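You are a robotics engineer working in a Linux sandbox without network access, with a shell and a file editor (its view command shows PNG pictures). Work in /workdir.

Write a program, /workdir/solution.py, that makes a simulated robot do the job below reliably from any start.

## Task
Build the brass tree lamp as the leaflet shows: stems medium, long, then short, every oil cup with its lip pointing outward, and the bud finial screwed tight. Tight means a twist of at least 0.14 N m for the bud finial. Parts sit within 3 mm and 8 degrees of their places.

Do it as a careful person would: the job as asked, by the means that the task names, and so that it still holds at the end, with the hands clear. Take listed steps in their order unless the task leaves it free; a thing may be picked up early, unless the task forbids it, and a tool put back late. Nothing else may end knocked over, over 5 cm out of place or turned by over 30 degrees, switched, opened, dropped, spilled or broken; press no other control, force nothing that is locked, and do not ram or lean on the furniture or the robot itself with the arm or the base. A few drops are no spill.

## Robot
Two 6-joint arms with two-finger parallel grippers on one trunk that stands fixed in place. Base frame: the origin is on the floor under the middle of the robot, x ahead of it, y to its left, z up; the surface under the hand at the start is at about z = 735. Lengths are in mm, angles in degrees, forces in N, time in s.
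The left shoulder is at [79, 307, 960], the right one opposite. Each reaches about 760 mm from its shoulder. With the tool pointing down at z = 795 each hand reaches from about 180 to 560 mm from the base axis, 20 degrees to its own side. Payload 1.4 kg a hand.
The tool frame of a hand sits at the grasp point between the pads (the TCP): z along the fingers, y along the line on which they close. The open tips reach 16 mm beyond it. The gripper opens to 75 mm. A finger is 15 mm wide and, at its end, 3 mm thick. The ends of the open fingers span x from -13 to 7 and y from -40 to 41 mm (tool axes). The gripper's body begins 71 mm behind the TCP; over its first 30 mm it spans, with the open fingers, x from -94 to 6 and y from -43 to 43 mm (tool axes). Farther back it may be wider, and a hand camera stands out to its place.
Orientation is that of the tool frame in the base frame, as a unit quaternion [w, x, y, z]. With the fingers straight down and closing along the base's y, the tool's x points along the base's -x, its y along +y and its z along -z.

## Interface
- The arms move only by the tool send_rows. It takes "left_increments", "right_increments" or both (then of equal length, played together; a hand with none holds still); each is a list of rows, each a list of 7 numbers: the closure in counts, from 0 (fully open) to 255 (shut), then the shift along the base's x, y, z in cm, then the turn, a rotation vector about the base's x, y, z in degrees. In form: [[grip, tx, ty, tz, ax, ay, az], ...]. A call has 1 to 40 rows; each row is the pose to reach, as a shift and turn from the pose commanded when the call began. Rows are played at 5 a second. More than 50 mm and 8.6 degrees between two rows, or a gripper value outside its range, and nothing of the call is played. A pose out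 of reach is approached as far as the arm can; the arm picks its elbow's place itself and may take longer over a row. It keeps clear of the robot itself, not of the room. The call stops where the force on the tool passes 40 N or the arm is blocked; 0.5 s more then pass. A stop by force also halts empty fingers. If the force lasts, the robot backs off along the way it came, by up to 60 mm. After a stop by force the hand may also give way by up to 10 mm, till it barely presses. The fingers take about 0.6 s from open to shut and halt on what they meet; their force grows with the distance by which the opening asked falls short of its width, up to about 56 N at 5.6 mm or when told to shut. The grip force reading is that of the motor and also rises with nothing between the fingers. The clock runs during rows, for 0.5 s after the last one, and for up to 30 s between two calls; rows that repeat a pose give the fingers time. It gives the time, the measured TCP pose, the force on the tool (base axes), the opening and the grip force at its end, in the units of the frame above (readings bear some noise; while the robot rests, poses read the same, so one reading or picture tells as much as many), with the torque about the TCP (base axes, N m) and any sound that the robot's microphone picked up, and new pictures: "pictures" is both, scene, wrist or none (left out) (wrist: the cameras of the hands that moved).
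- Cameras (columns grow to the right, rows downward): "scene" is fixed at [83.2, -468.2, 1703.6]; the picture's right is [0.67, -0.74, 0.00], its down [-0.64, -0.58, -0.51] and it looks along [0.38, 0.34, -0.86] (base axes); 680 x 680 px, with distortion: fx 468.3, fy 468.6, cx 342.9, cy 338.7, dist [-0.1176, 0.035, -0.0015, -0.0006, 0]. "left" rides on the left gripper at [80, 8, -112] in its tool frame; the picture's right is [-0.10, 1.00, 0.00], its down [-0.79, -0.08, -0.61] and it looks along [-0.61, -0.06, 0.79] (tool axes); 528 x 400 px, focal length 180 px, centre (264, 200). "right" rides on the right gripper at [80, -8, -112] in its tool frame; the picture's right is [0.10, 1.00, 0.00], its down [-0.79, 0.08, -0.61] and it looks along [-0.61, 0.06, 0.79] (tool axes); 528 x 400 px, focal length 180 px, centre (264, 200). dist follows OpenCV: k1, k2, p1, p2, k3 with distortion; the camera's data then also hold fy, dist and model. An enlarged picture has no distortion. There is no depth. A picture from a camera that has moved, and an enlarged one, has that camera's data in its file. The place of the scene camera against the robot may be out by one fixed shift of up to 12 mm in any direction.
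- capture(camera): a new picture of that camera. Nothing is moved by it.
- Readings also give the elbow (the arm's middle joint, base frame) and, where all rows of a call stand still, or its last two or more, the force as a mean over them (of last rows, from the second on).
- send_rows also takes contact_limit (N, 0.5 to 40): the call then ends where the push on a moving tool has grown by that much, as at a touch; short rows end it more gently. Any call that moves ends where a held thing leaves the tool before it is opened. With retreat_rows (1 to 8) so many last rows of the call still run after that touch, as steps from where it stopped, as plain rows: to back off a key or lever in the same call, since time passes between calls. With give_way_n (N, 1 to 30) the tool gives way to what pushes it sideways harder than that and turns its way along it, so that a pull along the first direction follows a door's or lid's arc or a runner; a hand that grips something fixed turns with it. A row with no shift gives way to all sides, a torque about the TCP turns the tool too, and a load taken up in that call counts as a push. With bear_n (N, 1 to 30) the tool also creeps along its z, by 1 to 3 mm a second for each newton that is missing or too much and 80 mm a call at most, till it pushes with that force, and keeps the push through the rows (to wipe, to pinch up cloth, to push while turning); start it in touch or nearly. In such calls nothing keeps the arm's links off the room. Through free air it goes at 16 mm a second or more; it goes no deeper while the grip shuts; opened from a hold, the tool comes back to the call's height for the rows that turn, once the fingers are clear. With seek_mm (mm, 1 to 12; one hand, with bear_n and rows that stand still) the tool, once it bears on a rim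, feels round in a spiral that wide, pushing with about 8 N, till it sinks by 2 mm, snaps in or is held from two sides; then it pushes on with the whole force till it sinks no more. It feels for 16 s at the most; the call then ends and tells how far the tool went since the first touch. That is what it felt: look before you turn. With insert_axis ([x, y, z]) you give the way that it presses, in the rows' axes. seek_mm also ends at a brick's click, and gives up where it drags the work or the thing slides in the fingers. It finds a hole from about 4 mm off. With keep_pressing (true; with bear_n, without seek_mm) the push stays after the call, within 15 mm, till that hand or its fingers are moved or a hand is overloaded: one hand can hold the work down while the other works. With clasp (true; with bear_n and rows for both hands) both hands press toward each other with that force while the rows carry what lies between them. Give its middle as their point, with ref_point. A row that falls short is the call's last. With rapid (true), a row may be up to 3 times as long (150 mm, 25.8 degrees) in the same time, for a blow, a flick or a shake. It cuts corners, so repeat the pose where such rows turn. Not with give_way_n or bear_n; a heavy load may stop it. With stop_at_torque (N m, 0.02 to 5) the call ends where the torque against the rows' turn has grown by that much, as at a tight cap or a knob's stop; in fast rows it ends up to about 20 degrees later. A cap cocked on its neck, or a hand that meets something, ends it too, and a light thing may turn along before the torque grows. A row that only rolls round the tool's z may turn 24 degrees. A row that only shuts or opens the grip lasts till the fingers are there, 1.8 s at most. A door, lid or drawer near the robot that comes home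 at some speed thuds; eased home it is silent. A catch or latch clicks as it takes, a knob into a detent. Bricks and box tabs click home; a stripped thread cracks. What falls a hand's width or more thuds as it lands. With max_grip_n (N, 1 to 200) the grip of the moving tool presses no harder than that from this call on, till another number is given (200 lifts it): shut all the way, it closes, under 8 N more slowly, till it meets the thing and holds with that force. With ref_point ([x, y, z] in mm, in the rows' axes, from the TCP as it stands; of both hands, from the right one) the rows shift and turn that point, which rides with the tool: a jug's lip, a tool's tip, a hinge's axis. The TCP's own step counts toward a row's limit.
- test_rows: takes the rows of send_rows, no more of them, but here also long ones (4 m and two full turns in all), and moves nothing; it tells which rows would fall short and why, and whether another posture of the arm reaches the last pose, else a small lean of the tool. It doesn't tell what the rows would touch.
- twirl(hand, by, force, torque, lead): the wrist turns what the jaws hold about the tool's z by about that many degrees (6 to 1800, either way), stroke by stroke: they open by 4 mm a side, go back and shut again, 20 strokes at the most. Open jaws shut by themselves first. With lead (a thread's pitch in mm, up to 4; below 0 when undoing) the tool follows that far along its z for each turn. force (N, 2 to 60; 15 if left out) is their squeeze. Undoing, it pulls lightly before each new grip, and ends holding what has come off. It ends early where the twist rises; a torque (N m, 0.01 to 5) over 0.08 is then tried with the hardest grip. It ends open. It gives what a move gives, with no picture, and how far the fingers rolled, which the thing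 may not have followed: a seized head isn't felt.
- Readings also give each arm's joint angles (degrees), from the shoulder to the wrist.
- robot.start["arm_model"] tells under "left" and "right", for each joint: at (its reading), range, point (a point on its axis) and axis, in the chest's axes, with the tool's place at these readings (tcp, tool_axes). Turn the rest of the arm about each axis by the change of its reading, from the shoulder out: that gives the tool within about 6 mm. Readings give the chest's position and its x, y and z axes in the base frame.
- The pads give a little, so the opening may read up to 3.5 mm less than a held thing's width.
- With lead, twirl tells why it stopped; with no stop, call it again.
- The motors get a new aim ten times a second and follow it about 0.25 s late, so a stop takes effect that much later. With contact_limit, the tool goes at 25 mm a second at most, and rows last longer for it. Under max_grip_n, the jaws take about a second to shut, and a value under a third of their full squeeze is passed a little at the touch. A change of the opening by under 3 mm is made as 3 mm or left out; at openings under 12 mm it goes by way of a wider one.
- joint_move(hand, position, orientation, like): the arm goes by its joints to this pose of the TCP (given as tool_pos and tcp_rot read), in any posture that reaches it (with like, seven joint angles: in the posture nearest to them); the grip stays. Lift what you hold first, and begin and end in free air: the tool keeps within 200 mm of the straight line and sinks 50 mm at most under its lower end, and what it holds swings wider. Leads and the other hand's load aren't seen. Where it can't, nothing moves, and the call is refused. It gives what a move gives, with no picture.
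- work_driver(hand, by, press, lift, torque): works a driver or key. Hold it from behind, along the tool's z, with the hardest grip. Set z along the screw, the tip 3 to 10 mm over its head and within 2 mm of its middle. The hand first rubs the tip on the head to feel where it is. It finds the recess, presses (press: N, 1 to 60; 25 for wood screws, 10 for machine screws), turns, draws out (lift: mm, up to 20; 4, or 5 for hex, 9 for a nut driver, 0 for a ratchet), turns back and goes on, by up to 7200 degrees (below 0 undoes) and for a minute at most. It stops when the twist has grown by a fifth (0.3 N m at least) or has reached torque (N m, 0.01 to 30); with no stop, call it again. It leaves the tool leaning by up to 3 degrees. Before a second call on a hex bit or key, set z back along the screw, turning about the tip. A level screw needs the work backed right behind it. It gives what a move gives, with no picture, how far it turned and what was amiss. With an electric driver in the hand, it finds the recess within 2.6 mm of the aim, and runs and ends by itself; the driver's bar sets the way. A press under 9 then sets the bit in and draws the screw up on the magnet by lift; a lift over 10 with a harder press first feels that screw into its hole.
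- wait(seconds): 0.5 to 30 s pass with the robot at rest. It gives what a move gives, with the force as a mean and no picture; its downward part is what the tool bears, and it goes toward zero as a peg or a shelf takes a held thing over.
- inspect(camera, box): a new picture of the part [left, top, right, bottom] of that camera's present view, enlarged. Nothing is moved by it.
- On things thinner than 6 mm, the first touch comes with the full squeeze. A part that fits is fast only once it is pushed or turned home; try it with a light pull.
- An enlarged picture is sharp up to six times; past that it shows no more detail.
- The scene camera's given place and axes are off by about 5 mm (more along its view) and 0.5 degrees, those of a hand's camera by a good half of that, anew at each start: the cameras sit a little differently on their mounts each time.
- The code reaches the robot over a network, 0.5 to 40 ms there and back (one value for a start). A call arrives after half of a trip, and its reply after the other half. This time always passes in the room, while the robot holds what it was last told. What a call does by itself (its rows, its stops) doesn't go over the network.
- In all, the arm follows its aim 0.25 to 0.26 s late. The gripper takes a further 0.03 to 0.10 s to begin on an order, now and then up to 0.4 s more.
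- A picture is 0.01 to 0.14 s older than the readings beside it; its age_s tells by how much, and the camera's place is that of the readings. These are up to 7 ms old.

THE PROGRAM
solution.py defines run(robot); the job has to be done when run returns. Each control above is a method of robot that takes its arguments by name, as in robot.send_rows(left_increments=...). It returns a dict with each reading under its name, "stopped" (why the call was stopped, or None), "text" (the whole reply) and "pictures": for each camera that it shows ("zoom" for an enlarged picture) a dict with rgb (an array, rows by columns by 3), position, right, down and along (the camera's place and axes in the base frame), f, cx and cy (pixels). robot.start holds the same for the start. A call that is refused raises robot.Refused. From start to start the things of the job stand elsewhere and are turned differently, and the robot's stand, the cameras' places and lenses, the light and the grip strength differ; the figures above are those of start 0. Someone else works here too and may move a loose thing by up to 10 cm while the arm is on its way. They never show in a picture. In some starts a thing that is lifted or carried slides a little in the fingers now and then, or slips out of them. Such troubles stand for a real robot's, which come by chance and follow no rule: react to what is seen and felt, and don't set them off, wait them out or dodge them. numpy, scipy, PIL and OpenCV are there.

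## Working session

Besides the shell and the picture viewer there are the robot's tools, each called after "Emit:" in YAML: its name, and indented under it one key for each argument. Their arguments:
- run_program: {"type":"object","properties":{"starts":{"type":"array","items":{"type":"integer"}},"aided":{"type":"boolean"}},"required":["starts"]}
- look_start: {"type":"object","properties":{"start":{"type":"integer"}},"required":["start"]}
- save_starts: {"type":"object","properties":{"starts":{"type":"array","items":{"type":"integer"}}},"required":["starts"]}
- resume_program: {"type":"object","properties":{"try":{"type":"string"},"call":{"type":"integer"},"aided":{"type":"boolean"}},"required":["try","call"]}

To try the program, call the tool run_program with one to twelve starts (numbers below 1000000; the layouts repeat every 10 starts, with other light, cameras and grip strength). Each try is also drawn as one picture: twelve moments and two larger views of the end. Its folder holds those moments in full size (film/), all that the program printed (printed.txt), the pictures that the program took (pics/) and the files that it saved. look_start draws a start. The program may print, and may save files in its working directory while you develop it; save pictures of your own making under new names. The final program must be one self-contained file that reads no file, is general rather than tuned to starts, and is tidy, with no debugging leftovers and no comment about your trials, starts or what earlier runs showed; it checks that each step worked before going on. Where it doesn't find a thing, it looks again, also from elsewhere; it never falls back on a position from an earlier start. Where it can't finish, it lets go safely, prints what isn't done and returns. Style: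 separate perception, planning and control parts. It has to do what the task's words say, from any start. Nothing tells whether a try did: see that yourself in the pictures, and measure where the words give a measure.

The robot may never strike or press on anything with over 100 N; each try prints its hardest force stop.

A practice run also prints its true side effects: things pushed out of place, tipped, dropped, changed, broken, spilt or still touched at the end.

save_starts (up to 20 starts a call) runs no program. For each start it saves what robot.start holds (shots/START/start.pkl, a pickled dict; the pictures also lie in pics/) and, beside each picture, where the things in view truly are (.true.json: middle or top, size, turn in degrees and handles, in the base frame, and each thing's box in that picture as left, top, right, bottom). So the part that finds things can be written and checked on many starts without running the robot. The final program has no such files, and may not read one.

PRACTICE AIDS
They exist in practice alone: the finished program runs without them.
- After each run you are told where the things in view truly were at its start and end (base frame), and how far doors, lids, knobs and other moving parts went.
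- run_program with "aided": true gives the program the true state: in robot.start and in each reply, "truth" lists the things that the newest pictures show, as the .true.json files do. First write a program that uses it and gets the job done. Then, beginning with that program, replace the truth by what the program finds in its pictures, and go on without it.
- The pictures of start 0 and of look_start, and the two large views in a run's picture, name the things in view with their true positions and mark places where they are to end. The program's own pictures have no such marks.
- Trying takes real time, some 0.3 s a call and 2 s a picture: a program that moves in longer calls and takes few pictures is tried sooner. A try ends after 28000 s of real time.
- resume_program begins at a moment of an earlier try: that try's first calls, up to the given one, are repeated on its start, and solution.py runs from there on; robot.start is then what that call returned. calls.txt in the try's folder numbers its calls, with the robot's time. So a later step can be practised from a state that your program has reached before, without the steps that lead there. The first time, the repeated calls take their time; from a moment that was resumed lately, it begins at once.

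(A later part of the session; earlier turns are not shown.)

```bash
cd /workdir; cat dev/src/d_planning.py
```

```text
# ======================================================================================
# Planning: the work place, grasps, moves, views and paths
# ======================================================================================

CLEAR_ENOUGH = 14.0
LEAST_ROOM = -1.0
HOVER_Z = 850.0
STOP_COST = 7.0
GRIP_POINT = np.array([-3.0, 0.0, 7.5])
AROUND = np.arange(0.0, 360.0, 10.0)
LEANS = np.array([8, 16, 24, 32, 39, 45, 51, 54, 57, 60, 66, 74, 82.0])
PITCHES = np.concatenate([np.r_[-90, -LEANS[::-1], 0, LEANS] + half for half in (0, 180)])


class Obstacles:
    """What an arm has to stay clear of: convex solids, and clusters of points on smaller things."""

    def __init__(self, solids, clusters):
        self.solids, self.clusters = solids, clusters
        self.centres = (clusters.max(1) + clusters.min(1)) / 2
        self.radii = norm(clusters - self.centres[:, None]).max(1)

    def clearance(self, shells, enough=CLEAR_ENOUGH):
        """The least distance, up to enough, for each of many postures given as (poses, Shell) pairs."""
        least = np.full(len(shells[0][0]), enough)
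        for poses, shell in shells:
            live = np.flatnonzero(least > -5)
            middles, radius = apply(poses[live], shell.middle[None])[:, 0], shell.radius + enough
            for solid in self.solids:
                rows = live[solid.distance(middles) < radius]
                least[rows] = np.minimum(least[rows], solid.distance(apply(poses[rows], shell.points)).min(1))
            rows, columns = np.nonzero((cdist(middles, self.centres) < radius + self.radii) & (least[live, None] > -5))
            rows = live[rows]
            local = ((self.centres[columns] - poses[rows, :3, 3])[:, None] @ poses[rows, :3, :3])[:, 0]
            for solid in shell.solids:
                near = solid.distance(local) - self.radii[columns] < least[rows]
                frames = poses[rows[near]]
                points = (self.clusters[columns[near]] - frames[:, None, :3, 3]) @ frames[:, :3, :3]
                np.minimum.at(least, rows[near], solid.distance(points).min(1))
        return least

    def blocking(self, eyes, target):
        """How many clusters lie on the line of sight from each eye to the target."""
        rays, offsets = eyes - target, self.centres - target
        along = rays / norm(rays)[:, None] @ offsets.T
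        across = np.sqrt(np.maximum(norm(offsets) ** 2 - along ** 2, 0))
        return ((along > 35) & (along < norm(rays)[:, None]) & (across < self.radii + 8)).sum(1)


class Scene:
    """What is known of the work place."""

    def __init__(self):
        self.work_board = self.parts_board = self.foot = None
        self.loose, self.fitted = [], []

    @property
    def boards(self):
        return [board for board in (self.work_board, self.parts_board) if board is not None]

    @property
    def lamp(self):
        return [self.foot] + self.fitted if self.foot else []

    @property
    def pegs(self):
        return apply(self.work_board.pose, np.c_[PEGS, np.zeros(len(PEGS))])

    @property
    def zone(self):
        """Where loose parts can be."""
        return Convex(apply(self.work_board.pose, box((-260, 235), (-380, 765), (-60, 100))))

    @property
    def leaflet(self):
        return Body([box([122], (-230, 230), (-12, 60))], self.parts_board.pose)

    @property
    def ledges(self):
        """The boards as solids that hide what lies on the table behind them."""
        return [Convex(apply(board.pose, np.vstack([board.pieces[0] - depth * UP for depth in (1.5, 20)])))
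                for board in self.boards]

    def edge_distance(self, point):
        """How far the point lies outside the nearest board; negative over one."""
        return min((np.abs(apply(invert(board.pose), point[None])[0]) - board.pieces[0].max(0))[:2].max()
                   for board in self.boards)

    def support(self, point):
        return BOARD_Z if self.edge_distance(point) < 0 else TABLE_Z

    def furniture(self, floor):
        """Solids for the table (filled up to the floor height), the robot's stand and all round the boards."""
        pieces = [box((-500, 1500), (-1500, 1500), (0, floor)), box((-500, 165), (-700, 700), (0, 900))]
        pieces += [box((-100, 140), (y - 55, y + 55), (0, 1010)) for y in (-300, 300)]
        pieces += [apply(board.pose, np.vstack([board.pieces[0], board.pieces[0] - 50 * UP])) for board in self.boards]
        if self.foot is None:
            pieces.append(box((370, 1500), (-1500, 1500), (0, 1000)))
        else:
            behind = box((232, 900), (-1000, 1500), (-100, 300))
            leaflet = np.vstack([box((116, 300), (330, 770), [-15]), box((215, 300), (330, 770), [290])])
            beside = box((-260, 300), (750, 1200), (-100, 100))
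            pieces += [apply(self.work_board.pose, piece) for piece in (behind, leaflet, beside)]
        return [Convex(piece) for piece in pieces]

    def obstacles(self, without=None, floor=TABLE_Z, others=()):
        clusters = [CUP.clusters[:0], *others]
        clusters += [apply(body.pose, body.kind.clusters) for body in self.lamp + self.loose if body is not without]
        if self.work_board is not None:
            clusters += [clustered(np.vstack([ring(3.5, z, 4) for z in (4, 8, 12)])) + peg for peg in self.pegs]
        return Obstacles(self.furniture(floor), np.concatenate(clusters))

    def finished(self):
        """The scene as it would be with the whole lamp built, and the loose parts still where they are."""
        scene = copy.copy(self)
        scene.fitted = [Body.of(kind, self.seat(kind)) for kind in STACK]
        scene.fitted += [Body.of(CUP, socket) for crown in scene.fitted for socket in sockets_of(crown)]
        return scene

    def on_rod(self, kind):
        return next((body for body in self.fitted if body.kind is kind), None)

    def cups_on(self, crown):
        """The cup in each of the crown's sockets, or None."""
        return [next((cup for cup in self.fitted if cup.kind is CUP and norm(cup.pose[:3, 3] - socket[:3, 3]) < 20), None)
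                for socket in sockets_of(crown)]

    def move_crown(self, crown, rotation):
        """Gives the crown another attitude; its cups go with it."""
        change = make_pose(rotation, crown.pose[:3, 3]) @ invert(crown.pose)
        for body in filter(None, [*self.cups_on(crown), crown]):
            body.pose = change @ body.pose

    def seat(self, kind):
        """Where a part of the stack belongs on the rod."""
        height = COLLAR_HEIGHT + sum(below.height for below in STACK[:STACK.index(kind)])
        return self.foot.pose @ shift(0, 0, height) @ turn("z", CROWN_YAW.get(kind, 0.0))


def sockets_of(crown):
    """The poses of a crown's cups, each with its lip outward."""
    count = crown.kind.folds if crown.kind.reach else 0
    return [crown.pose @ turn("z", 360.0 * k / count) @ shift(crown.kind.reach, 0, SOCKET_FLOOR) for k in range(count)]


class Grasps:
    """All the grasps of one kind of part, as a table of tool poses in the part's frame.

    Rows go round the part's axis. Columns pitch the hand against that axis; the last two take the part by its ends.
    """

    def __init__(self, kind):
        self.kind = kind
        across = shift(0, 0, kind.grip_height) @ tool_attitude(0.0, PITCHES)
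        by_ends = shift(kind.middle) @ tool_attitude(0.0, 90.0) @ turn("z", [90.0, -90.0])
        self.poses = turn("z", AROUND)[:, None] @ np.concatenate([across, by_ends]) @ shift(-GRIP_POINT)
        self.widths = np.tile(np.r_[[kind.grip_width] * len(PITCHES), kind.height, kind.height], (len(AROUND), 1))
        self.openings = np.minimum(self.widths + 15, MAX_OPENING)
        extras = Obstacles([], kind.extra_clusters)
        room = np.min([extras.clearance(hand_shells(self.poses.reshape(-1, 4, 4), openings.ravel()))
                       for openings in (self.openings, self.widths)], 0)
        self.costs = crowding_cost(room).reshape(self.widths.shape) / 2
        self.costs[:, -2:] += 4 if 90 in kind.tilts else np.inf

    def merged(self, costs):
        """Each grasp's least cost among those that the part's symmetry makes equal to it."""
        if self.kind.reversible:
            across = np.roll(costs[:, :-2], len(PITCHES) // 2, 1)
            costs = np.minimum(costs, np.hstack([across, costs[:, :-3:-1]]))
        folds = self.kind.folds or len(AROUND)
        return np.tile(costs.reshape(folds, -1, costs.shape[1]).min(0), (folds, 1))


def hover_height(pose):
    """The height at which the hand waits over a part at this pose."""
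    return max(HOVER_Z, pose[2, 3] + 65)


def grip_z(tools):
    return apply(tools, GRIP_POINT[None])[..., 0, 2]


def raised(tools, height):
    """The tool poses lifted till their grip points are at that height at least."""
    return shift(0.0, 0.0, np.maximum(height - grip_z(tools), 0)) @ tools


def crowding_cost(clearance, least=LEAST_ROOM):
    room = np.maximum(clearance - least, 0)
    return np.where(room > 0, 60 / (room + 2) - 60 / (CLEAR_ENOUGH - least + 2), np.inf)


@functools.cache
def grasps_of(kind):
    return Grasps(kind)


def tool_costs(model, obstacles, tools, openings, heights, least_room=LEAST_ROOM):
    """How awkward each tool pose is, the way up to each of the heights (of the grip point) included."""
    joints = np.array([model.joints_for(raised(tools, height)) for height in (0, *heights)])
    leeway = model.leeway(joints).min(0)
    room = np.where(leeway > least_room + 3, CLEAR_ENOUGH, least_room)
    for level in joints:
        live = room > least_room
        room[live] = np.minimum(room[live], obstacles.clearance(model.shells(level[live], openings[live])))
    posture = np.nan_to_num((joints[0, :, 4] / 60) ** 2 + (joints[0, :, 5] / 120) ** 2)
    return crowding_cost(room, least_room) + 12 / np.clip(leeway, 0.5, 15) + posture + 8 * np.abs(tools[:, 2, 1])


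def grasp_costs(model, obstacles, kind, pose, heights=None, slant=np.eye(4)):
    """The table of costs for holding a part at that pose with each of its grasps."""
    grasps = grasps_of(kind)
    tools = pose @ grasps.poses @ slant
    live = np.isfinite(grasps.costs).any(0) & (np.abs(tools[..., 2, 1]) < 0.55) & (tools[..., 2, 2] < 0.1)
    costs = np.full(live.shape, np.inf)
    costs[live] = tool_costs(model, obstacles, tools[live], grasps.openings[live], heights or [hover_height(pose)])
    return costs


def fitting_costs(model, obstacles, kind, pose, heights):
    """The same for fitting a part. Grasps from which the camera cannot look under it cost more."""
    camera_rise = (pose @ grasps_of(kind).poses)[..., 2, 0]
    blind = 8 * np.maximum(camera_rise, 0) if kind is CUP else 60 * np.maximum(camera_rise + 0.4, 0)
    return grasp_costs(model, obstacles, kind, pose, heights) + blind


def picking_costs(model, obstacles, part):
    """The same for taking a part, with the table of grasps: where it is hard to get at, they may slant a little."""
    grasps = grasps_of(part.kind)
    slants, tables = [np.eye(4)], [grasp_costs(model, obstacles, part.kind, part.pose) + grasps.costs]
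    if tables[0].min() > 10 and norm(part.middle - model.shoulder[:3, 3]) < 720:
        for twist in box((-5, 0, 5), (-3, 0, 3), (-5, 0, 5)):
            slants.append(nudge(shift(GRIP_POINT), np.r_[twist, 0, 0, 0]) @ shift(-GRIP_POINT))
            costs = grasp_costs(model, obstacles, part.kind, part.pose, slant=slants[-1])
            tables.append(costs + grasps.costs + norm(twist) / 3)
    return np.min(tables, 0), grasps.poses @ np.array(slants)[np.argmin(tables, 0)]


class Move:
    """One arm takes the part with a grasp, and carries it to a stop on the way or, with none, to its goal."""

    def __init__(self, arm, part, grasp, index, cost, stop):
        grasps = grasps_of(part.kind)
        self.arm, self.part, self.grasp, self.cost, self.stop = arm, part, grasp, cost, stop
        self.width, self.opening = grasps.widths[index], grasps.openings[index]


def free_spots(scene, obstacles, kind, arms, margin):
    """Places, well apart, with level room for a part; those handy for all the arms come first."""
    spots = box(np.arange(280, 560, 12.0), np.arange(-700, 300, 12.0), [BOARD_Z])
    room = (cdist(spots[:, :2], obstacles.centres[:, :2]) - obstacles.radii / 2).min(1) - kind.radius
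    reach = cdist(spots[:, :2], [arm.model.shoulder[:2, 3] for arm in arms])
    awkward = (((reach - 390) / 90) ** 2).max(1) - np.minimum(room, 90) / 25
    chosen = []
    for index in np.argsort(awkward):
        spot, edge = spots[index], scene.edge_distance(spots[index])
        level = edge < -margin or edge > kind.radius + 8
        if room[index] > 15 and level and all(norm(spot - other) > 70 for other in chosen):
            chosen.append(spot)
            yield np.r_[spot[:2], scene.support(spot)]


def resting_at(kind, attitude, spot):
    """The pose in which a part, turned like the attitude, rests with its middle over the spot."""
    centred = make_pose(attitude[:3, :3], -attitude[:3, :3] @ kind.middle)
    return shift(spot - UP * apply(centred, kind.corners)[:, 2].min()) @ centred


def nearest_equal(kind, pose, actual):
    """Of the poses that the part's symmetry makes equal to this one, the nearest to the actual pose."""
    equals = kind.equals(pose)
    return equals[np.argmin(norm(twist_between(actual, equals)))]


def upright_stops(scene, obstacles, part, arms):
    """Stops at which the part stands, as (pose, {arm: table of costs})."""
    kind, merged = part.kind, grasps_of(part.kind).merged
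    for spot in itertools.islice(free_spots(scene, obstacles, kind, arms, 20), 3):
        tables = {arm: grasp_costs(arm.model, obstacles, kind, shift(spot)) for arm in arms}
        for row in range(len(AROUND) // kind.folds if kind.folds else 1):
            yield shift(spot) @ turn("z", AROUND[row]), {arm: merged(np.roll(tables[arm], -row, 0)) for arm in arms}


def lying_stops(scene, obstacles, part, arms):
    """Stops at which the part lies as it does now, but in a better place and direction."""
    kind, merged = part.kind, grasps_of(part.kind).merged
    for spot in itertools.islice(free_spots(scene, obstacles, kind, arms, 40), 1):
        outward = bearing(spot - arms[-1].model.shoulder[:3, 3]) - bearing(part.pose[:3, 2])
        for angle in np.arange(0, 180 if kind.reversible else 360, 45):
            pose = resting_at(kind, turn("z", outward + angle) @ part.pose, spot)
            yield pose, {arm: merged(grasp_costs(arm.model, obstacles, kind, pose)) for arm in arms}


def plan_move(scene, part, goal_costs, builder, helper, early=False):
    """The first move of the cheapest chain of moves to a goal at which the builder's grasps cost so much.

    early: the part is to wait at a stop that stays within reach when the lamp is built.
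    """
    kind, grasps = part.kind, grasps_of(part.kind)
    arms = [builder] if part.middle[1] < scene.parts_board.pose[1, 3] - 330 else [builder, helper]
    picks, holds = {}, {}
    for arm in arms:
        picks[arm], holds[arm] = picking_costs(arm.model, scene.obstacles(part), part)
    never = np.full(goal_costs.shape, np.inf)
    to_goal = {builder: grasps.merged(goal_costs), helper: never}
    by_stops = {arm: never for arm in arms}
    next_stop = {arm: np.zeros(goal_costs.shape, int) for arm in arms}
    stops, least = [], min(pick.min() for pick in picks.values()) + goal_costs.min()

    def cheapest():
        moves = []
        for arm in arms:
            for ahead in [by_stops[arm]] + ([] if early else [to_goal[arm]]):
                costs = picks[arm] + ahead
                index = np.unravel_index(np.argmin(costs), costs.shape)
                if np.isfinite(costs[index]):
                    stop = stops[next_stop[arm][index]][0] if ahead is by_stops[arm] else None
                    moves.append(Move(arm, part, holds[arm][index], index, costs[index], stop))
        return min(moves, key=lambda move: move.cost, default=None)

    for more_stops in (upright_stops, lying_stops)[:2 if tilt_of(part.pose) > 30 else 1]:
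        move = cheapest()
        if move is not None and move.cost <= least + STOP_COST * (2 if stops else 1):
            break
        stops += more_stops(scene, (scene.finished() if early else scene).obstacles(part), part, arms)
        for _, (number, (pose, tables)) in itertools.product(range(2), enumerate(stops)):
            rest = min((tables[arm] + grasps.costs + np.minimum(to_goal[arm], by_stops[arm])).min() for arm in arms)
            for arm in arms:
                costs = tables[arm] + rest + STOP_COST * (1 if tilt_of(pose) < 1 else 1.5)
                next_stop[arm][costs < by_stops[arm]] = number
                by_stops[arm] = np.minimum(by_stops[arm], costs)
    return cheapest()


def best_placing(model, obstacles, poses, in_hand, opening, heights=(HOVER_Z,)):
    """Of several poses for a held part, the one that the arm reaches best; None if it reaches none."""
    tools = poses @ invert(in_hand)
    costs = tool_costs(model, obstacles, tools, np.full(len(tools), opening), heights, least_room=-2.5)
    return poses[np.argmin(costs)] if np.isfinite(costs.min()) else None


def plan_view(model, obstacles, joints, target, azimuth, pitch, distance, roll=None):
    """Joints that show the target in the camera's free field, seen as nearly as may be from that way and distance."""
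    grid = np.array(list(itertools.product((0, 15, -15, 30, -30, 50, -50, 75, -75), (0, 10, -10, 20, -20, 35),
                                           (1, 0.8, 1.25, 1.6), (0, 30, -30, 60, -60, 90, -90), (10, 22))))
    side, rise, stretch, spin, aim = grid.T
    rays = tool_attitude(azimuth + side, pitch + rise)
    tools = (shift(target) @ rays @ shift(0.0, 0.0, -distance * stretch) @ turn("z", spin + (roll or 0))
             @ turn("y", aim) @ shift(-model.mount[:3, 3]))
    options = model.joints_for(tools)
    costs = ((side / 25) ** 2 + (rise / 14) ** 2 + (np.log(stretch) / 0.3) ** 2
             + (spin / (80 if roll is None else 25)) ** 2 + np.nan_to_num(np.abs(options - joints).max(1)) / 100)
    ranked = [i for i in np.argsort(costs) if model.leeway(options[i]) > 4]
    for batch in np.array_split(ranked, len(ranked) // 100 + 1):
        if len(batch):
            room = obstacles.clearance(model.shells(options[batch], MAX_OPENING))
            total = costs[batch] + obstacles.blocking(model.camera(options[batch])[:, :3, 3], target) / 2
            if room.max() >= CLEAR_ENOUGH:
                return options[batch[np.argmin(np.where(room >= CLEAR_ENOUGH, total, np.inf))]]
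    return None


def straight_path(model, start, end, step=5.0):
    """Joints along the straight way between two tool poses."""
    twist = twist_between(start, end)
    shares = np.linspace(0, 1, int(max(norm(twist[3:]), 4 * norm(twist[:3])) / step) + 2)
    return model.joints_for(np.array([nudge(start, twist * share) for share in shares]))


def plan_travel(model, obstacles, start, goal, shells, room):
    """A path of joints that keeps that much room, less near its ends; None if there is no way.

    shells(joints) tells the solids of the arm and of what it holds.
    """
    nodes = [start, goal]
    for end in (start, goal):
        tool = model.tool(end)
        nodes += [model.joints_for(shift(way) @ tool)
                  for way in (50 * UP, 110 * UP, 200 * UP, -60 * tool[:3, 2], -130 * tool[:3, 2])]
        nodes += [np.r_[end[0], lean, elbow, wrist, end[4:] * share]
                  for lean, elbow, wrist in ((-10, 85, 55), (-15, 110, 70), (-25, 80, 45)) for share in (1, 0)]
    nodes = nodes[:2] + [node for node in nodes[2:] if model.leeway(node) > 2]
    ends = model.tool(np.array([start, goal]))[:, :3, 3]
    room_at_ends = obstacles.clearance(shells(np.array([start, goal])), room)

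    def is_free(a, b):
        joints = np.linspace(a, b, int(np.abs(a - b).max() / 2) + 2)
        wanted = (room_at_ends + cdist(model.tool(joints)[:, :3, 3], ends) * room / 250).min(1)
        return (obstacles.clearance(shells(joints), room) > np.minimum(wanted, room) - 2).all()

    queue, done = [(0.0, 0.0, [0])], set()
    while queue:
        _, length, route = heapq.heappop(queue)
        last = route[-1]
        if last in done or (last != 0 and not is_free(nodes[route[-2]], nodes[last])):
            continue
        if last == 1:
            return np.array([nodes[i] for i in route])
        done.add(last)
        for i in set(range(len(nodes))) - done:
            longer = length + np.abs(nodes[i] - nodes[last]).max() + 5
            heapq.heappush(queue, (longer + np.abs(nodes[i] - goal).max(), longer, route + [i]))
    return None
```

```bash
cd /workdir; cat dev/src/e_control.py dev/src/f_job.py
```

```text
# ======================================================================================
# Control: one arm with its gripper and camera
# ======================================================================================

ROWS_PER_SECOND = 5


class Setback(Exception):
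    """A step did not work out; the job looks again and goes on from what it finds."""


def camera_pose(shot):
    axes = np.array([shot["right"], shot["down"], shot["along"]]).T
    return make_pose(Rotation.from_matrix(axes).as_matrix(), shot["position"])


class Arm:
    """Plays paths of joints as rows, works the gripper and takes pictures."""

    def __init__(self, robot, side):
        self.robot, self.side, self.reply = robot, side, robot.start
        self.commanded = self.read_pose
        self.read_mount = invert(self.commanded) @ camera_pose(robot.start["pictures"][side])
        shoulder = np.r_[robot.start["arm_model"][side]["point"][0][:2], robot.start["chest position"][2]]
        self.model = ArmModel(shoulder, self.read_mount)
        self.closure, self.squeeze = 0.0, 200.0
        self.held = self.in_hand = self.taken_from = None

    def reading(self, name):
        return np.asarray(self.reply[f"{self.side}_{name}"], float)

    @property
    def read_pose(self):
        return make_pose(Rotation.from_quat(np.roll(self.reading("tcp_rot"), -1)).as_matrix(), self.reading("tool_pos"))

    @property
    def joints(self):
        return self.model.read_joints(self.read_pose)

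    @property
    def aim(self):
        return self.model.read_joints(self.commanded)

    @property
    def tool(self):
        return self.model.tool(self.joints)

    @property
    def opening(self):
        return float(self.reading("gripper_width"))

    @property
    def load(self):
        """The held part, where it is thought to be."""
        return Body.of(self.held, self.tool @ self.in_hand)

    def shells(self, joints):
        shells = self.model.shells(joints, self.opening)
        return shells + [(shells[0][0] @ self.in_hand, self.held.shell)] if self.held else shells

    def play(self, rows_of_joints, **options):
        """Sends one row for each posture; gives why the robot stopped early, or None."""
        poses = self.model.read_pose(np.asarray(rows_of_joints))
        for first in range(0, len(poses), 40):
            twists = twist_between(self.commanded, poses[first:first + 40])
            rows = np.c_[np.full(len(twists), self.closure), twists[:, 3:] / 10, twists[:, :3]]
            self.reply = self.robot.send_rows(**{f"{self.side}_increments": rows.tolist()}, pictures="none",
                                              max_grip_n=self.squeeze, **options)
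            stopped = self.reply["stopped"]
            self.track_aim(np.vstack([np.zeros(6), twists]) if stopped else twists[-1:])
            if norm(twist_between(self.commanded, self.read_pose)[3:]) > 12:
                self.commanded, stopped = self.read_pose, stopped or "fell short"
            if self.held and self.opening < 10:
                kind, self.held = self.held, None
                raise Setback(f"the {kind.name} slipped out of the fingers")
            if stopped:
                return stopped
        return None

    def track_aim(self, twists):
        """The robot's aim now lies on the line through these twists, as far along as the tool got."""
        if len(twists) > 1:
            twists = np.vstack([np.linspace(a, b, 20) for a, b in zip(twists, twists[1:])])
        got = twist_between(self.commanded, self.read_pose)
        self.commanded = nudge(self.commanded, twists[np.argmin(norm((twists - got) * [2, 2, 2, 1, 1, 1]))])

    def settle_aim(self):
        """In free air, takes up a share of what lies between the reckoned aim and the tool."""
        self.commanded = nudge(self.commanded, 0.25 * twist_between(self.commanded, self.read_pose))

    def follow(self, path, speed=170.0, **options):
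        """Moves along a path of joints at that speed (mm/s), easing in and out."""
        dense = np.vstack([np.linspace(a, b, int(np.abs(a - b).max()) + 2) for a, b in zip(path, path[1:])])
        poses = self.model.read_pose(dense)
        steps = twist_between(poses[:-1], poses[1:])
        turns = np.maximum(norm(steps[:, :3]), np.abs(np.diff(dense, axis=0)).max(1) * 0.8)
        effort = np.r_[0, np.cumsum(np.maximum(norm(steps[:, 3:]) * ROWS_PER_SECOND / speed, turns / 7.8) + 1e-9)]
        count = int(effort[-1]) + 2
        pace = np.minimum(np.minimum(np.arange(count) + 0.5, np.arange(count)[::-1] + 0.5), 1.0)
        marks = np.cumsum(pace) / pace.sum() * effort[-1]
        return self.play(np.stack([np.interp(marks, effort, column) for column in dense.T], 1), **options)

    def slide(self, tool, speed=90.0, **options):
        """Moves the aim of the tool to a pose in a straight line."""
        path = straight_path(self.model, self.model.tool(self.aim), tool)
        if self.model.leeway(path).min() < -1:
            raise Setback("a pose is out of reach")
        return self.follow(path, speed, **options)

    def correct(self, change, speed=40.0, **options):
        """Moves the tool by a change of pose, given in the base frame."""
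        return self.slide(change @ self.model.tool(self.aim), speed, **options)

    def set_opening(self, opening):
        """The fingers go to this opening during the next move."""
        self.closure = float(np.clip(255 * (1 - opening / MAX_OPENING), 0, 255))

    def open(self, opening):
        self.set_opening(opening)
        self.held = None
        self.play([self.aim] * 2)

    def shut(self, squeeze):
        self.closure, self.squeeze = 255.0, squeeze
        self.play([self.aim] * 3)

    def shoot(self, window=None):
        """A picture of the whole view or of a window in it, as (rgb, focal length, centre, joints)."""
        if window is None:
            shot = self.robot.capture(camera=self.side)["pictures"][self.side]
        else:
            shot = self.robot.inspect(camera=self.side, box=[int(edge) for edge in window])["pictures"]["zoom"]
        joints = self.model.read_joints(camera_pose(shot) @ invert(self.read_mount))
        return np.asarray(shot["rgb"]), shot["f"], (shot["cx"] - 0.5, shot["cy"] - 0.5), joints


# ======================================================================================
# The job: looking, handling and building
# ======================================================================================

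VIEW_SIZE, VIEW_FOCAL = np.array([528, 400]), 180.0
CARRY_SQUEEZE = 25.0
TRAVEL_FLOOR = 800.0
HOVER_GAP = 10.0
IN_HAND_SPREAD = (3, 3, 3, 1.5, 1.5, 1.5)


class Workshop:
    """Both arms and the scene: moves the arms through free air and keeps the scene up to date."""

    def __init__(self, robot):
        self.builder, self.helper = Arm(robot, "right"), Arm(robot, "left")
        self.scene = Scene()
        self.last_seen = np.zeros(3)

    def other(self, arm):
        return self.helper if arm is self.builder else self.builder

    @property
    def loads(self):
        return [arm.load for arm in (self.builder, self.helper) if arm.held]

    def brass(self, *but):
        """All the brass that is known, but for these bodies."""
        return [body for body in self.scene.lamp + self.scene.loose if body not in but]

    def missing(self):
        """The kinds of the parts whose places are not known."""
        kinds = list(KIT)
        for body in self.scene.fitted + self.scene.loose + self.loads:
            kinds.remove(body.kind)
        return kinds

    def lose(self, part):
        """Notes that a loose part has to be looked for again."""
        self.scene.loose.remove(part)
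        self.last_seen = part.middle

    def other_clusters(self, arm):
        other = self.other(arm)
        return [clustered(np.vstack([apply(pose, shell.points) for pose, shell in other.shells(other.joints)]), 60.0)]

    def travel(self, arm, goal, beside_other=False):
        """Takes the arm to a posture; the other arm makes way if it has to, unless the arm is to work beside it."""
        if arm.model.leeway(goal) < 0:
            raise Setback(f"a pose is out of the {arm.side} arm's reach")
        for room, parked in ((45.0, False), (30.0, False), (30.0, True), (12.0, True)):
            others = self.other_clusters(arm)
            if not beside_other and (parked or Obstacles([], others[0]).clearance(arm.shells(goal[None]), 60.0)[0] < 60):
                self.park(self.other(arm))
                others = self.other_clusters(arm)
            obstacles = self.scene.obstacles(floor=TRAVEL_FLOOR - room / 2, others=others)
            path = plan_travel(arm.model, obstacles, arm.aim, goal, arm.shells, room)
            if path is not None:
                stopped = arm.follow(path)
                if stopped:
                    raise Setback(f"the {arm.side} arm stopped on its way: {stopped}")
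                arm.settle_aim()
                return
        raise Setback(f"no free way for the {arm.side} arm")

    def park(self, arm):
        goal = np.array([15.0 if arm is self.helper else -25.0, -15, 95, 65, 0, 0])
        if np.abs(arm.aim - goal).max() > 3:
            obstacles = self.scene.obstacles(floor=TRAVEL_FLOOR - 20, others=self.other_clusters(arm))
            for room in (35.0, 12.0):
                path = plan_travel(arm.model, obstacles, arm.aim, goal, arm.shells, room)
                if path is not None:
                    arm.follow(path)
                    return

    def view(self, arm, target, azimuth, pitch, distance, roll=None, beside_other=False):
        """Brings the arm's camera to bear on the target; tells whether it could."""
        others = self.other_clusters(arm) if beside_other else []
        toward = (arm.model.shoulder - self.other(arm).model.shoulder)[:3, 3] / 20
        obstacles = self.scene.obstacles(floor=TRAVEL_FLOOR + 15, others=others + [other + toward for other in others])
        goal = plan_view(arm.model, obstacles, arm.aim, target, azimuth, pitch, distance, roll)
        if goal is not None:
            self.travel(arm, goal, beside_other)
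        return goal is not None

    def picture(self, arm, points=None, spread=FIXED):
        """A picture that frames the points, or of the whole view."""
        window = None
        if points is not None:
            local = apply(invert(arm.model.camera(arm.joints)), points)
            pixels = (VIEW_SIZE / 2 + VIEW_FOCAL * local[:, :2] / np.maximum(local[:, 2:], 20)).clip(0, VIEW_SIZE)
            size = np.round(VIEW_SIZE * np.clip(((np.ptp(pixels, axis=0) + 24) / VIEW_SIZE).max(), 0.25, 0.6))
            corner = np.round((pixels.max(0) + pixels.min(0) - size) / 2).clip(0, VIEW_SIZE - size)
            window = np.r_[corner, corner + size]
        rgb, focal, centre, joints = arm.shoot(window)
        other = self.other(arm)
        screens = [item for item in hand_shells(arm.model.tool(joints), arm.opening) if item[1] is not CAMERA]
        picture = Picture(rgb, focal, centre, Body([], arm.model.camera(joints), spread),
                          screens + other.model.shells(other.joints, other.opening), self.scene.ledges)
        picture.joints = joints
        return picture

    def find_mount(self, arm):
        """Measures where the camera sits against the fingers."""
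        best = 0.0
        for y, azimuth in ((-40, 0), (-100, -30), (40, 30)):
            tool = shift(300, arm.model.shoulder[1, 3] + y, 900) @ tool_attitude(azimuth, -12.0)
            self.travel(arm, arm.model.joints_for(tool))
            rgb, focal, centre, _ = arm.shoot((172, 140, 356, 280))
            picture = Picture(rgb, focal, centre, Body([], arm.read_mount, (0.2, 0.2, 0.2, 3, 3, 3)))
            match = find_mount(picture, arm.opening)
            if match > best:
                best, arm.model.mount = match, picture.eye.pose
            if best > 0.8:
                break

    def learn_posture(self, arm, board=None):
        """Measures where the arm's camera truly is, against the boards and the foot, and refines its model.

        board: one that is to be searched for first, because the model may still be far out.
        """
        picture = self.picture(arm, spread=(2.5,) * 3 + (15,) * 3 if board else (0.6,) * 3 + (4,) * 3)
        if board:
            found = find_board(picture, 2 * board.pieces[0].max(0)[:2], board.pose[1, 3])
            if found is None:
                return False
            picture.eye.pose = board.pose @ invert(found) @ picture.eye.pose
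        scene = self.scene
        marks = scene.boards + scene.lamp[:1]
        fit([picture], marks, (10, 8, 6, 4, 3, 2, 2) if board else (4, 3, 2, 2), scene.fitted + scene.loose + self.loads)
        good = max(mark.match for mark in marks) > 0.55
        if good:
            arm.model.learn(picture.joints, picture.eye.pose, picture.eye.covariance)
        return good

    def measure_board(self, arm, size, near_y, eye_spread):
        """Finds a board for the first time."""
        for azimuth, pitch in ((0, 25), (25, 30), (-25, 30), (0, 40)):
            target = np.array([480.0, near_y, BOARD_Z])
            if self.view(arm, target, bearing(target - arm.model.shoulder[:3, 3]) + azimuth, pitch, 430):
                picture = self.picture(arm, spread=eye_spread)
                found = find_board(picture, size, near_y)
                if found is not None:
                    board = board_body(size, found, (0, 0, 4, 20, 20, 0))
                    fit([picture], [board], (12, 10, 8, 6, 4, 3, 2, 2))
                    if board.match > 0.5:
                        return board_body(size, board.pose)
        raise Setback("a board is not to be seen")

    def calibrate(self, arm, board):
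        """Looks at the board from several sides, to learn how far the arm's readings are out."""
        for azimuth, pitch, distance, roll in ((0, 25, 430, 0), (-30, 35, 420, 45), (-25, 50, 380, -30),
                                               (0, 55, 400, 0), (30, 50, 380, 30), (35, 30, 420, -45)):
            if self.view(arm, board.pose[:3, 3], azimuth, pitch, distance, roll):
                self.learn_posture(arm, board)
        if len(arm.model.sightings) < 4:
            raise Setback(f"the {arm.side} camera does not see its board well")

    def find_foot(self):
        """Finds the lamp foot on the work board."""
        scene, arm = self.scene, self.builder
        for azimuth in (0, -30, 30):
            if self.view(arm, scene.work_board.pose[:3, 3], azimuth, 35, 400):
                picture = self.picture(arm)
                foot = Body.of(FOOT, scene.work_board.pose @ shift(0, 50, 0), (0, 0, 0, 20, 20, 0))
                foot.pose = shift(board_shift(picture, foot, 110)) @ foot.pose
                fit([picture], [foot], (6, 4, 3))
                picture = self.picture(arm, foot.points)
                fit([picture], [foot], (8, 5, 3, 3))
                if foot.match > 0.55:
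                    scene.foot = Body.of(FOOT, foot.pose)
                    return
        raise Setback("the lamp foot is not to be seen")

    def get_bearings(self):
        scene, builder, helper = self.scene, self.builder, self.helper
        self.find_mount(builder)
        self.find_mount(helper)
        scene.work_board = self.measure_board(builder, WORK_BOARD, builder.model.shoulder[1, 3], (2, 2, 0.5, 5, 5, 12))
        self.calibrate(builder, scene.work_board)
        self.find_foot()
        self.park(helper)
        scene.parts_board = self.measure_board(builder, PARTS_BOARD, scene.work_board.pose[1, 3] + 560, (0.1,) * 6)
        self.calibrate(helper, scene.parts_board)

    def identify(self, pictures):
        """Looks in the pictures for the parts that are missing."""
        scene = self.scene
        scene.loose += find_parts(pictures, self.missing(), self.brass() + self.loads, [scene.leaflet],
                                  scene.support, scene.zone)

    def arm_for(self, point):
        return self.helper if point[1] > self.scene.parts_board.pose[1, 3] - 230 else self.builder

    def glance(self, point, azimuth, pitch, distance, radius):
        """A picture, if one can be had, of what lies within the radius round a point."""
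        arm = self.arm_for(point)
        if not self.view(arm, point, bearing(point - arm.model.shoulder[:3, 3]) + azimuth, pitch, distance):
            return []
        self.learn_posture(arm)
        return [self.picture(arm, ring(radius, 0, 12) + point)]

    def survey(self):
        """Looks over both boards and round them."""
        scene = self.scene
        for board, looks in ((scene.parts_board, [(-30, -90, -15), (-30, 70, 20), (-120, 0, 0)]),
                             (scene.work_board, [(-70, 60, -10), (-50, -130, 20), (70, -150, -15), (100, -20, -25), (90, 110, 20)])):
            self.identify([picture for x, y, azimuth in looks
                           for picture in self.glance((board.pose @ shift(x, y, 0))[:3, 3], azimuth, 22, 340, 150)])

    def examine(self, point, radius):
        """Looks afresh, from two sides, at what lies round a point."""
        pictures = [picture for azimuth in (-35, 35) for picture in self.glance(point, azimuth, 28, 190 + radius, radius)]
        self.forget_absent(pictures)
        self.identify(pictures)

    def forget_absent(self, pictures):
        """Drops the loose parts that the pictures show not to be in their places."""
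        for part in list(self.scene.loose):
            others = self.brass(part) + self.loads
            views = [picture for picture in pictures if picture.clear_view(part, others) > 0.7]
            if views and max(measured(view, part, 8, resting_spread(part.pose), others).match for view in views) < 0.45:
                self.scene.loose.remove(part)

    def search(self):
        """Looks where a part was last seen, then farther and farther off, till no part is missing."""
        near = self.last_seen
        spots = apply(self.scene.work_board.pose, box((-110, 90), np.arange(-200, 700, 170), [0]))
        for spot in [np.r_[near[:2], BOARD_Z]] + sorted(spots, key=lambda spot: norm(spot - near)):
            if self.missing():
                self.examine(spot, 150)
```

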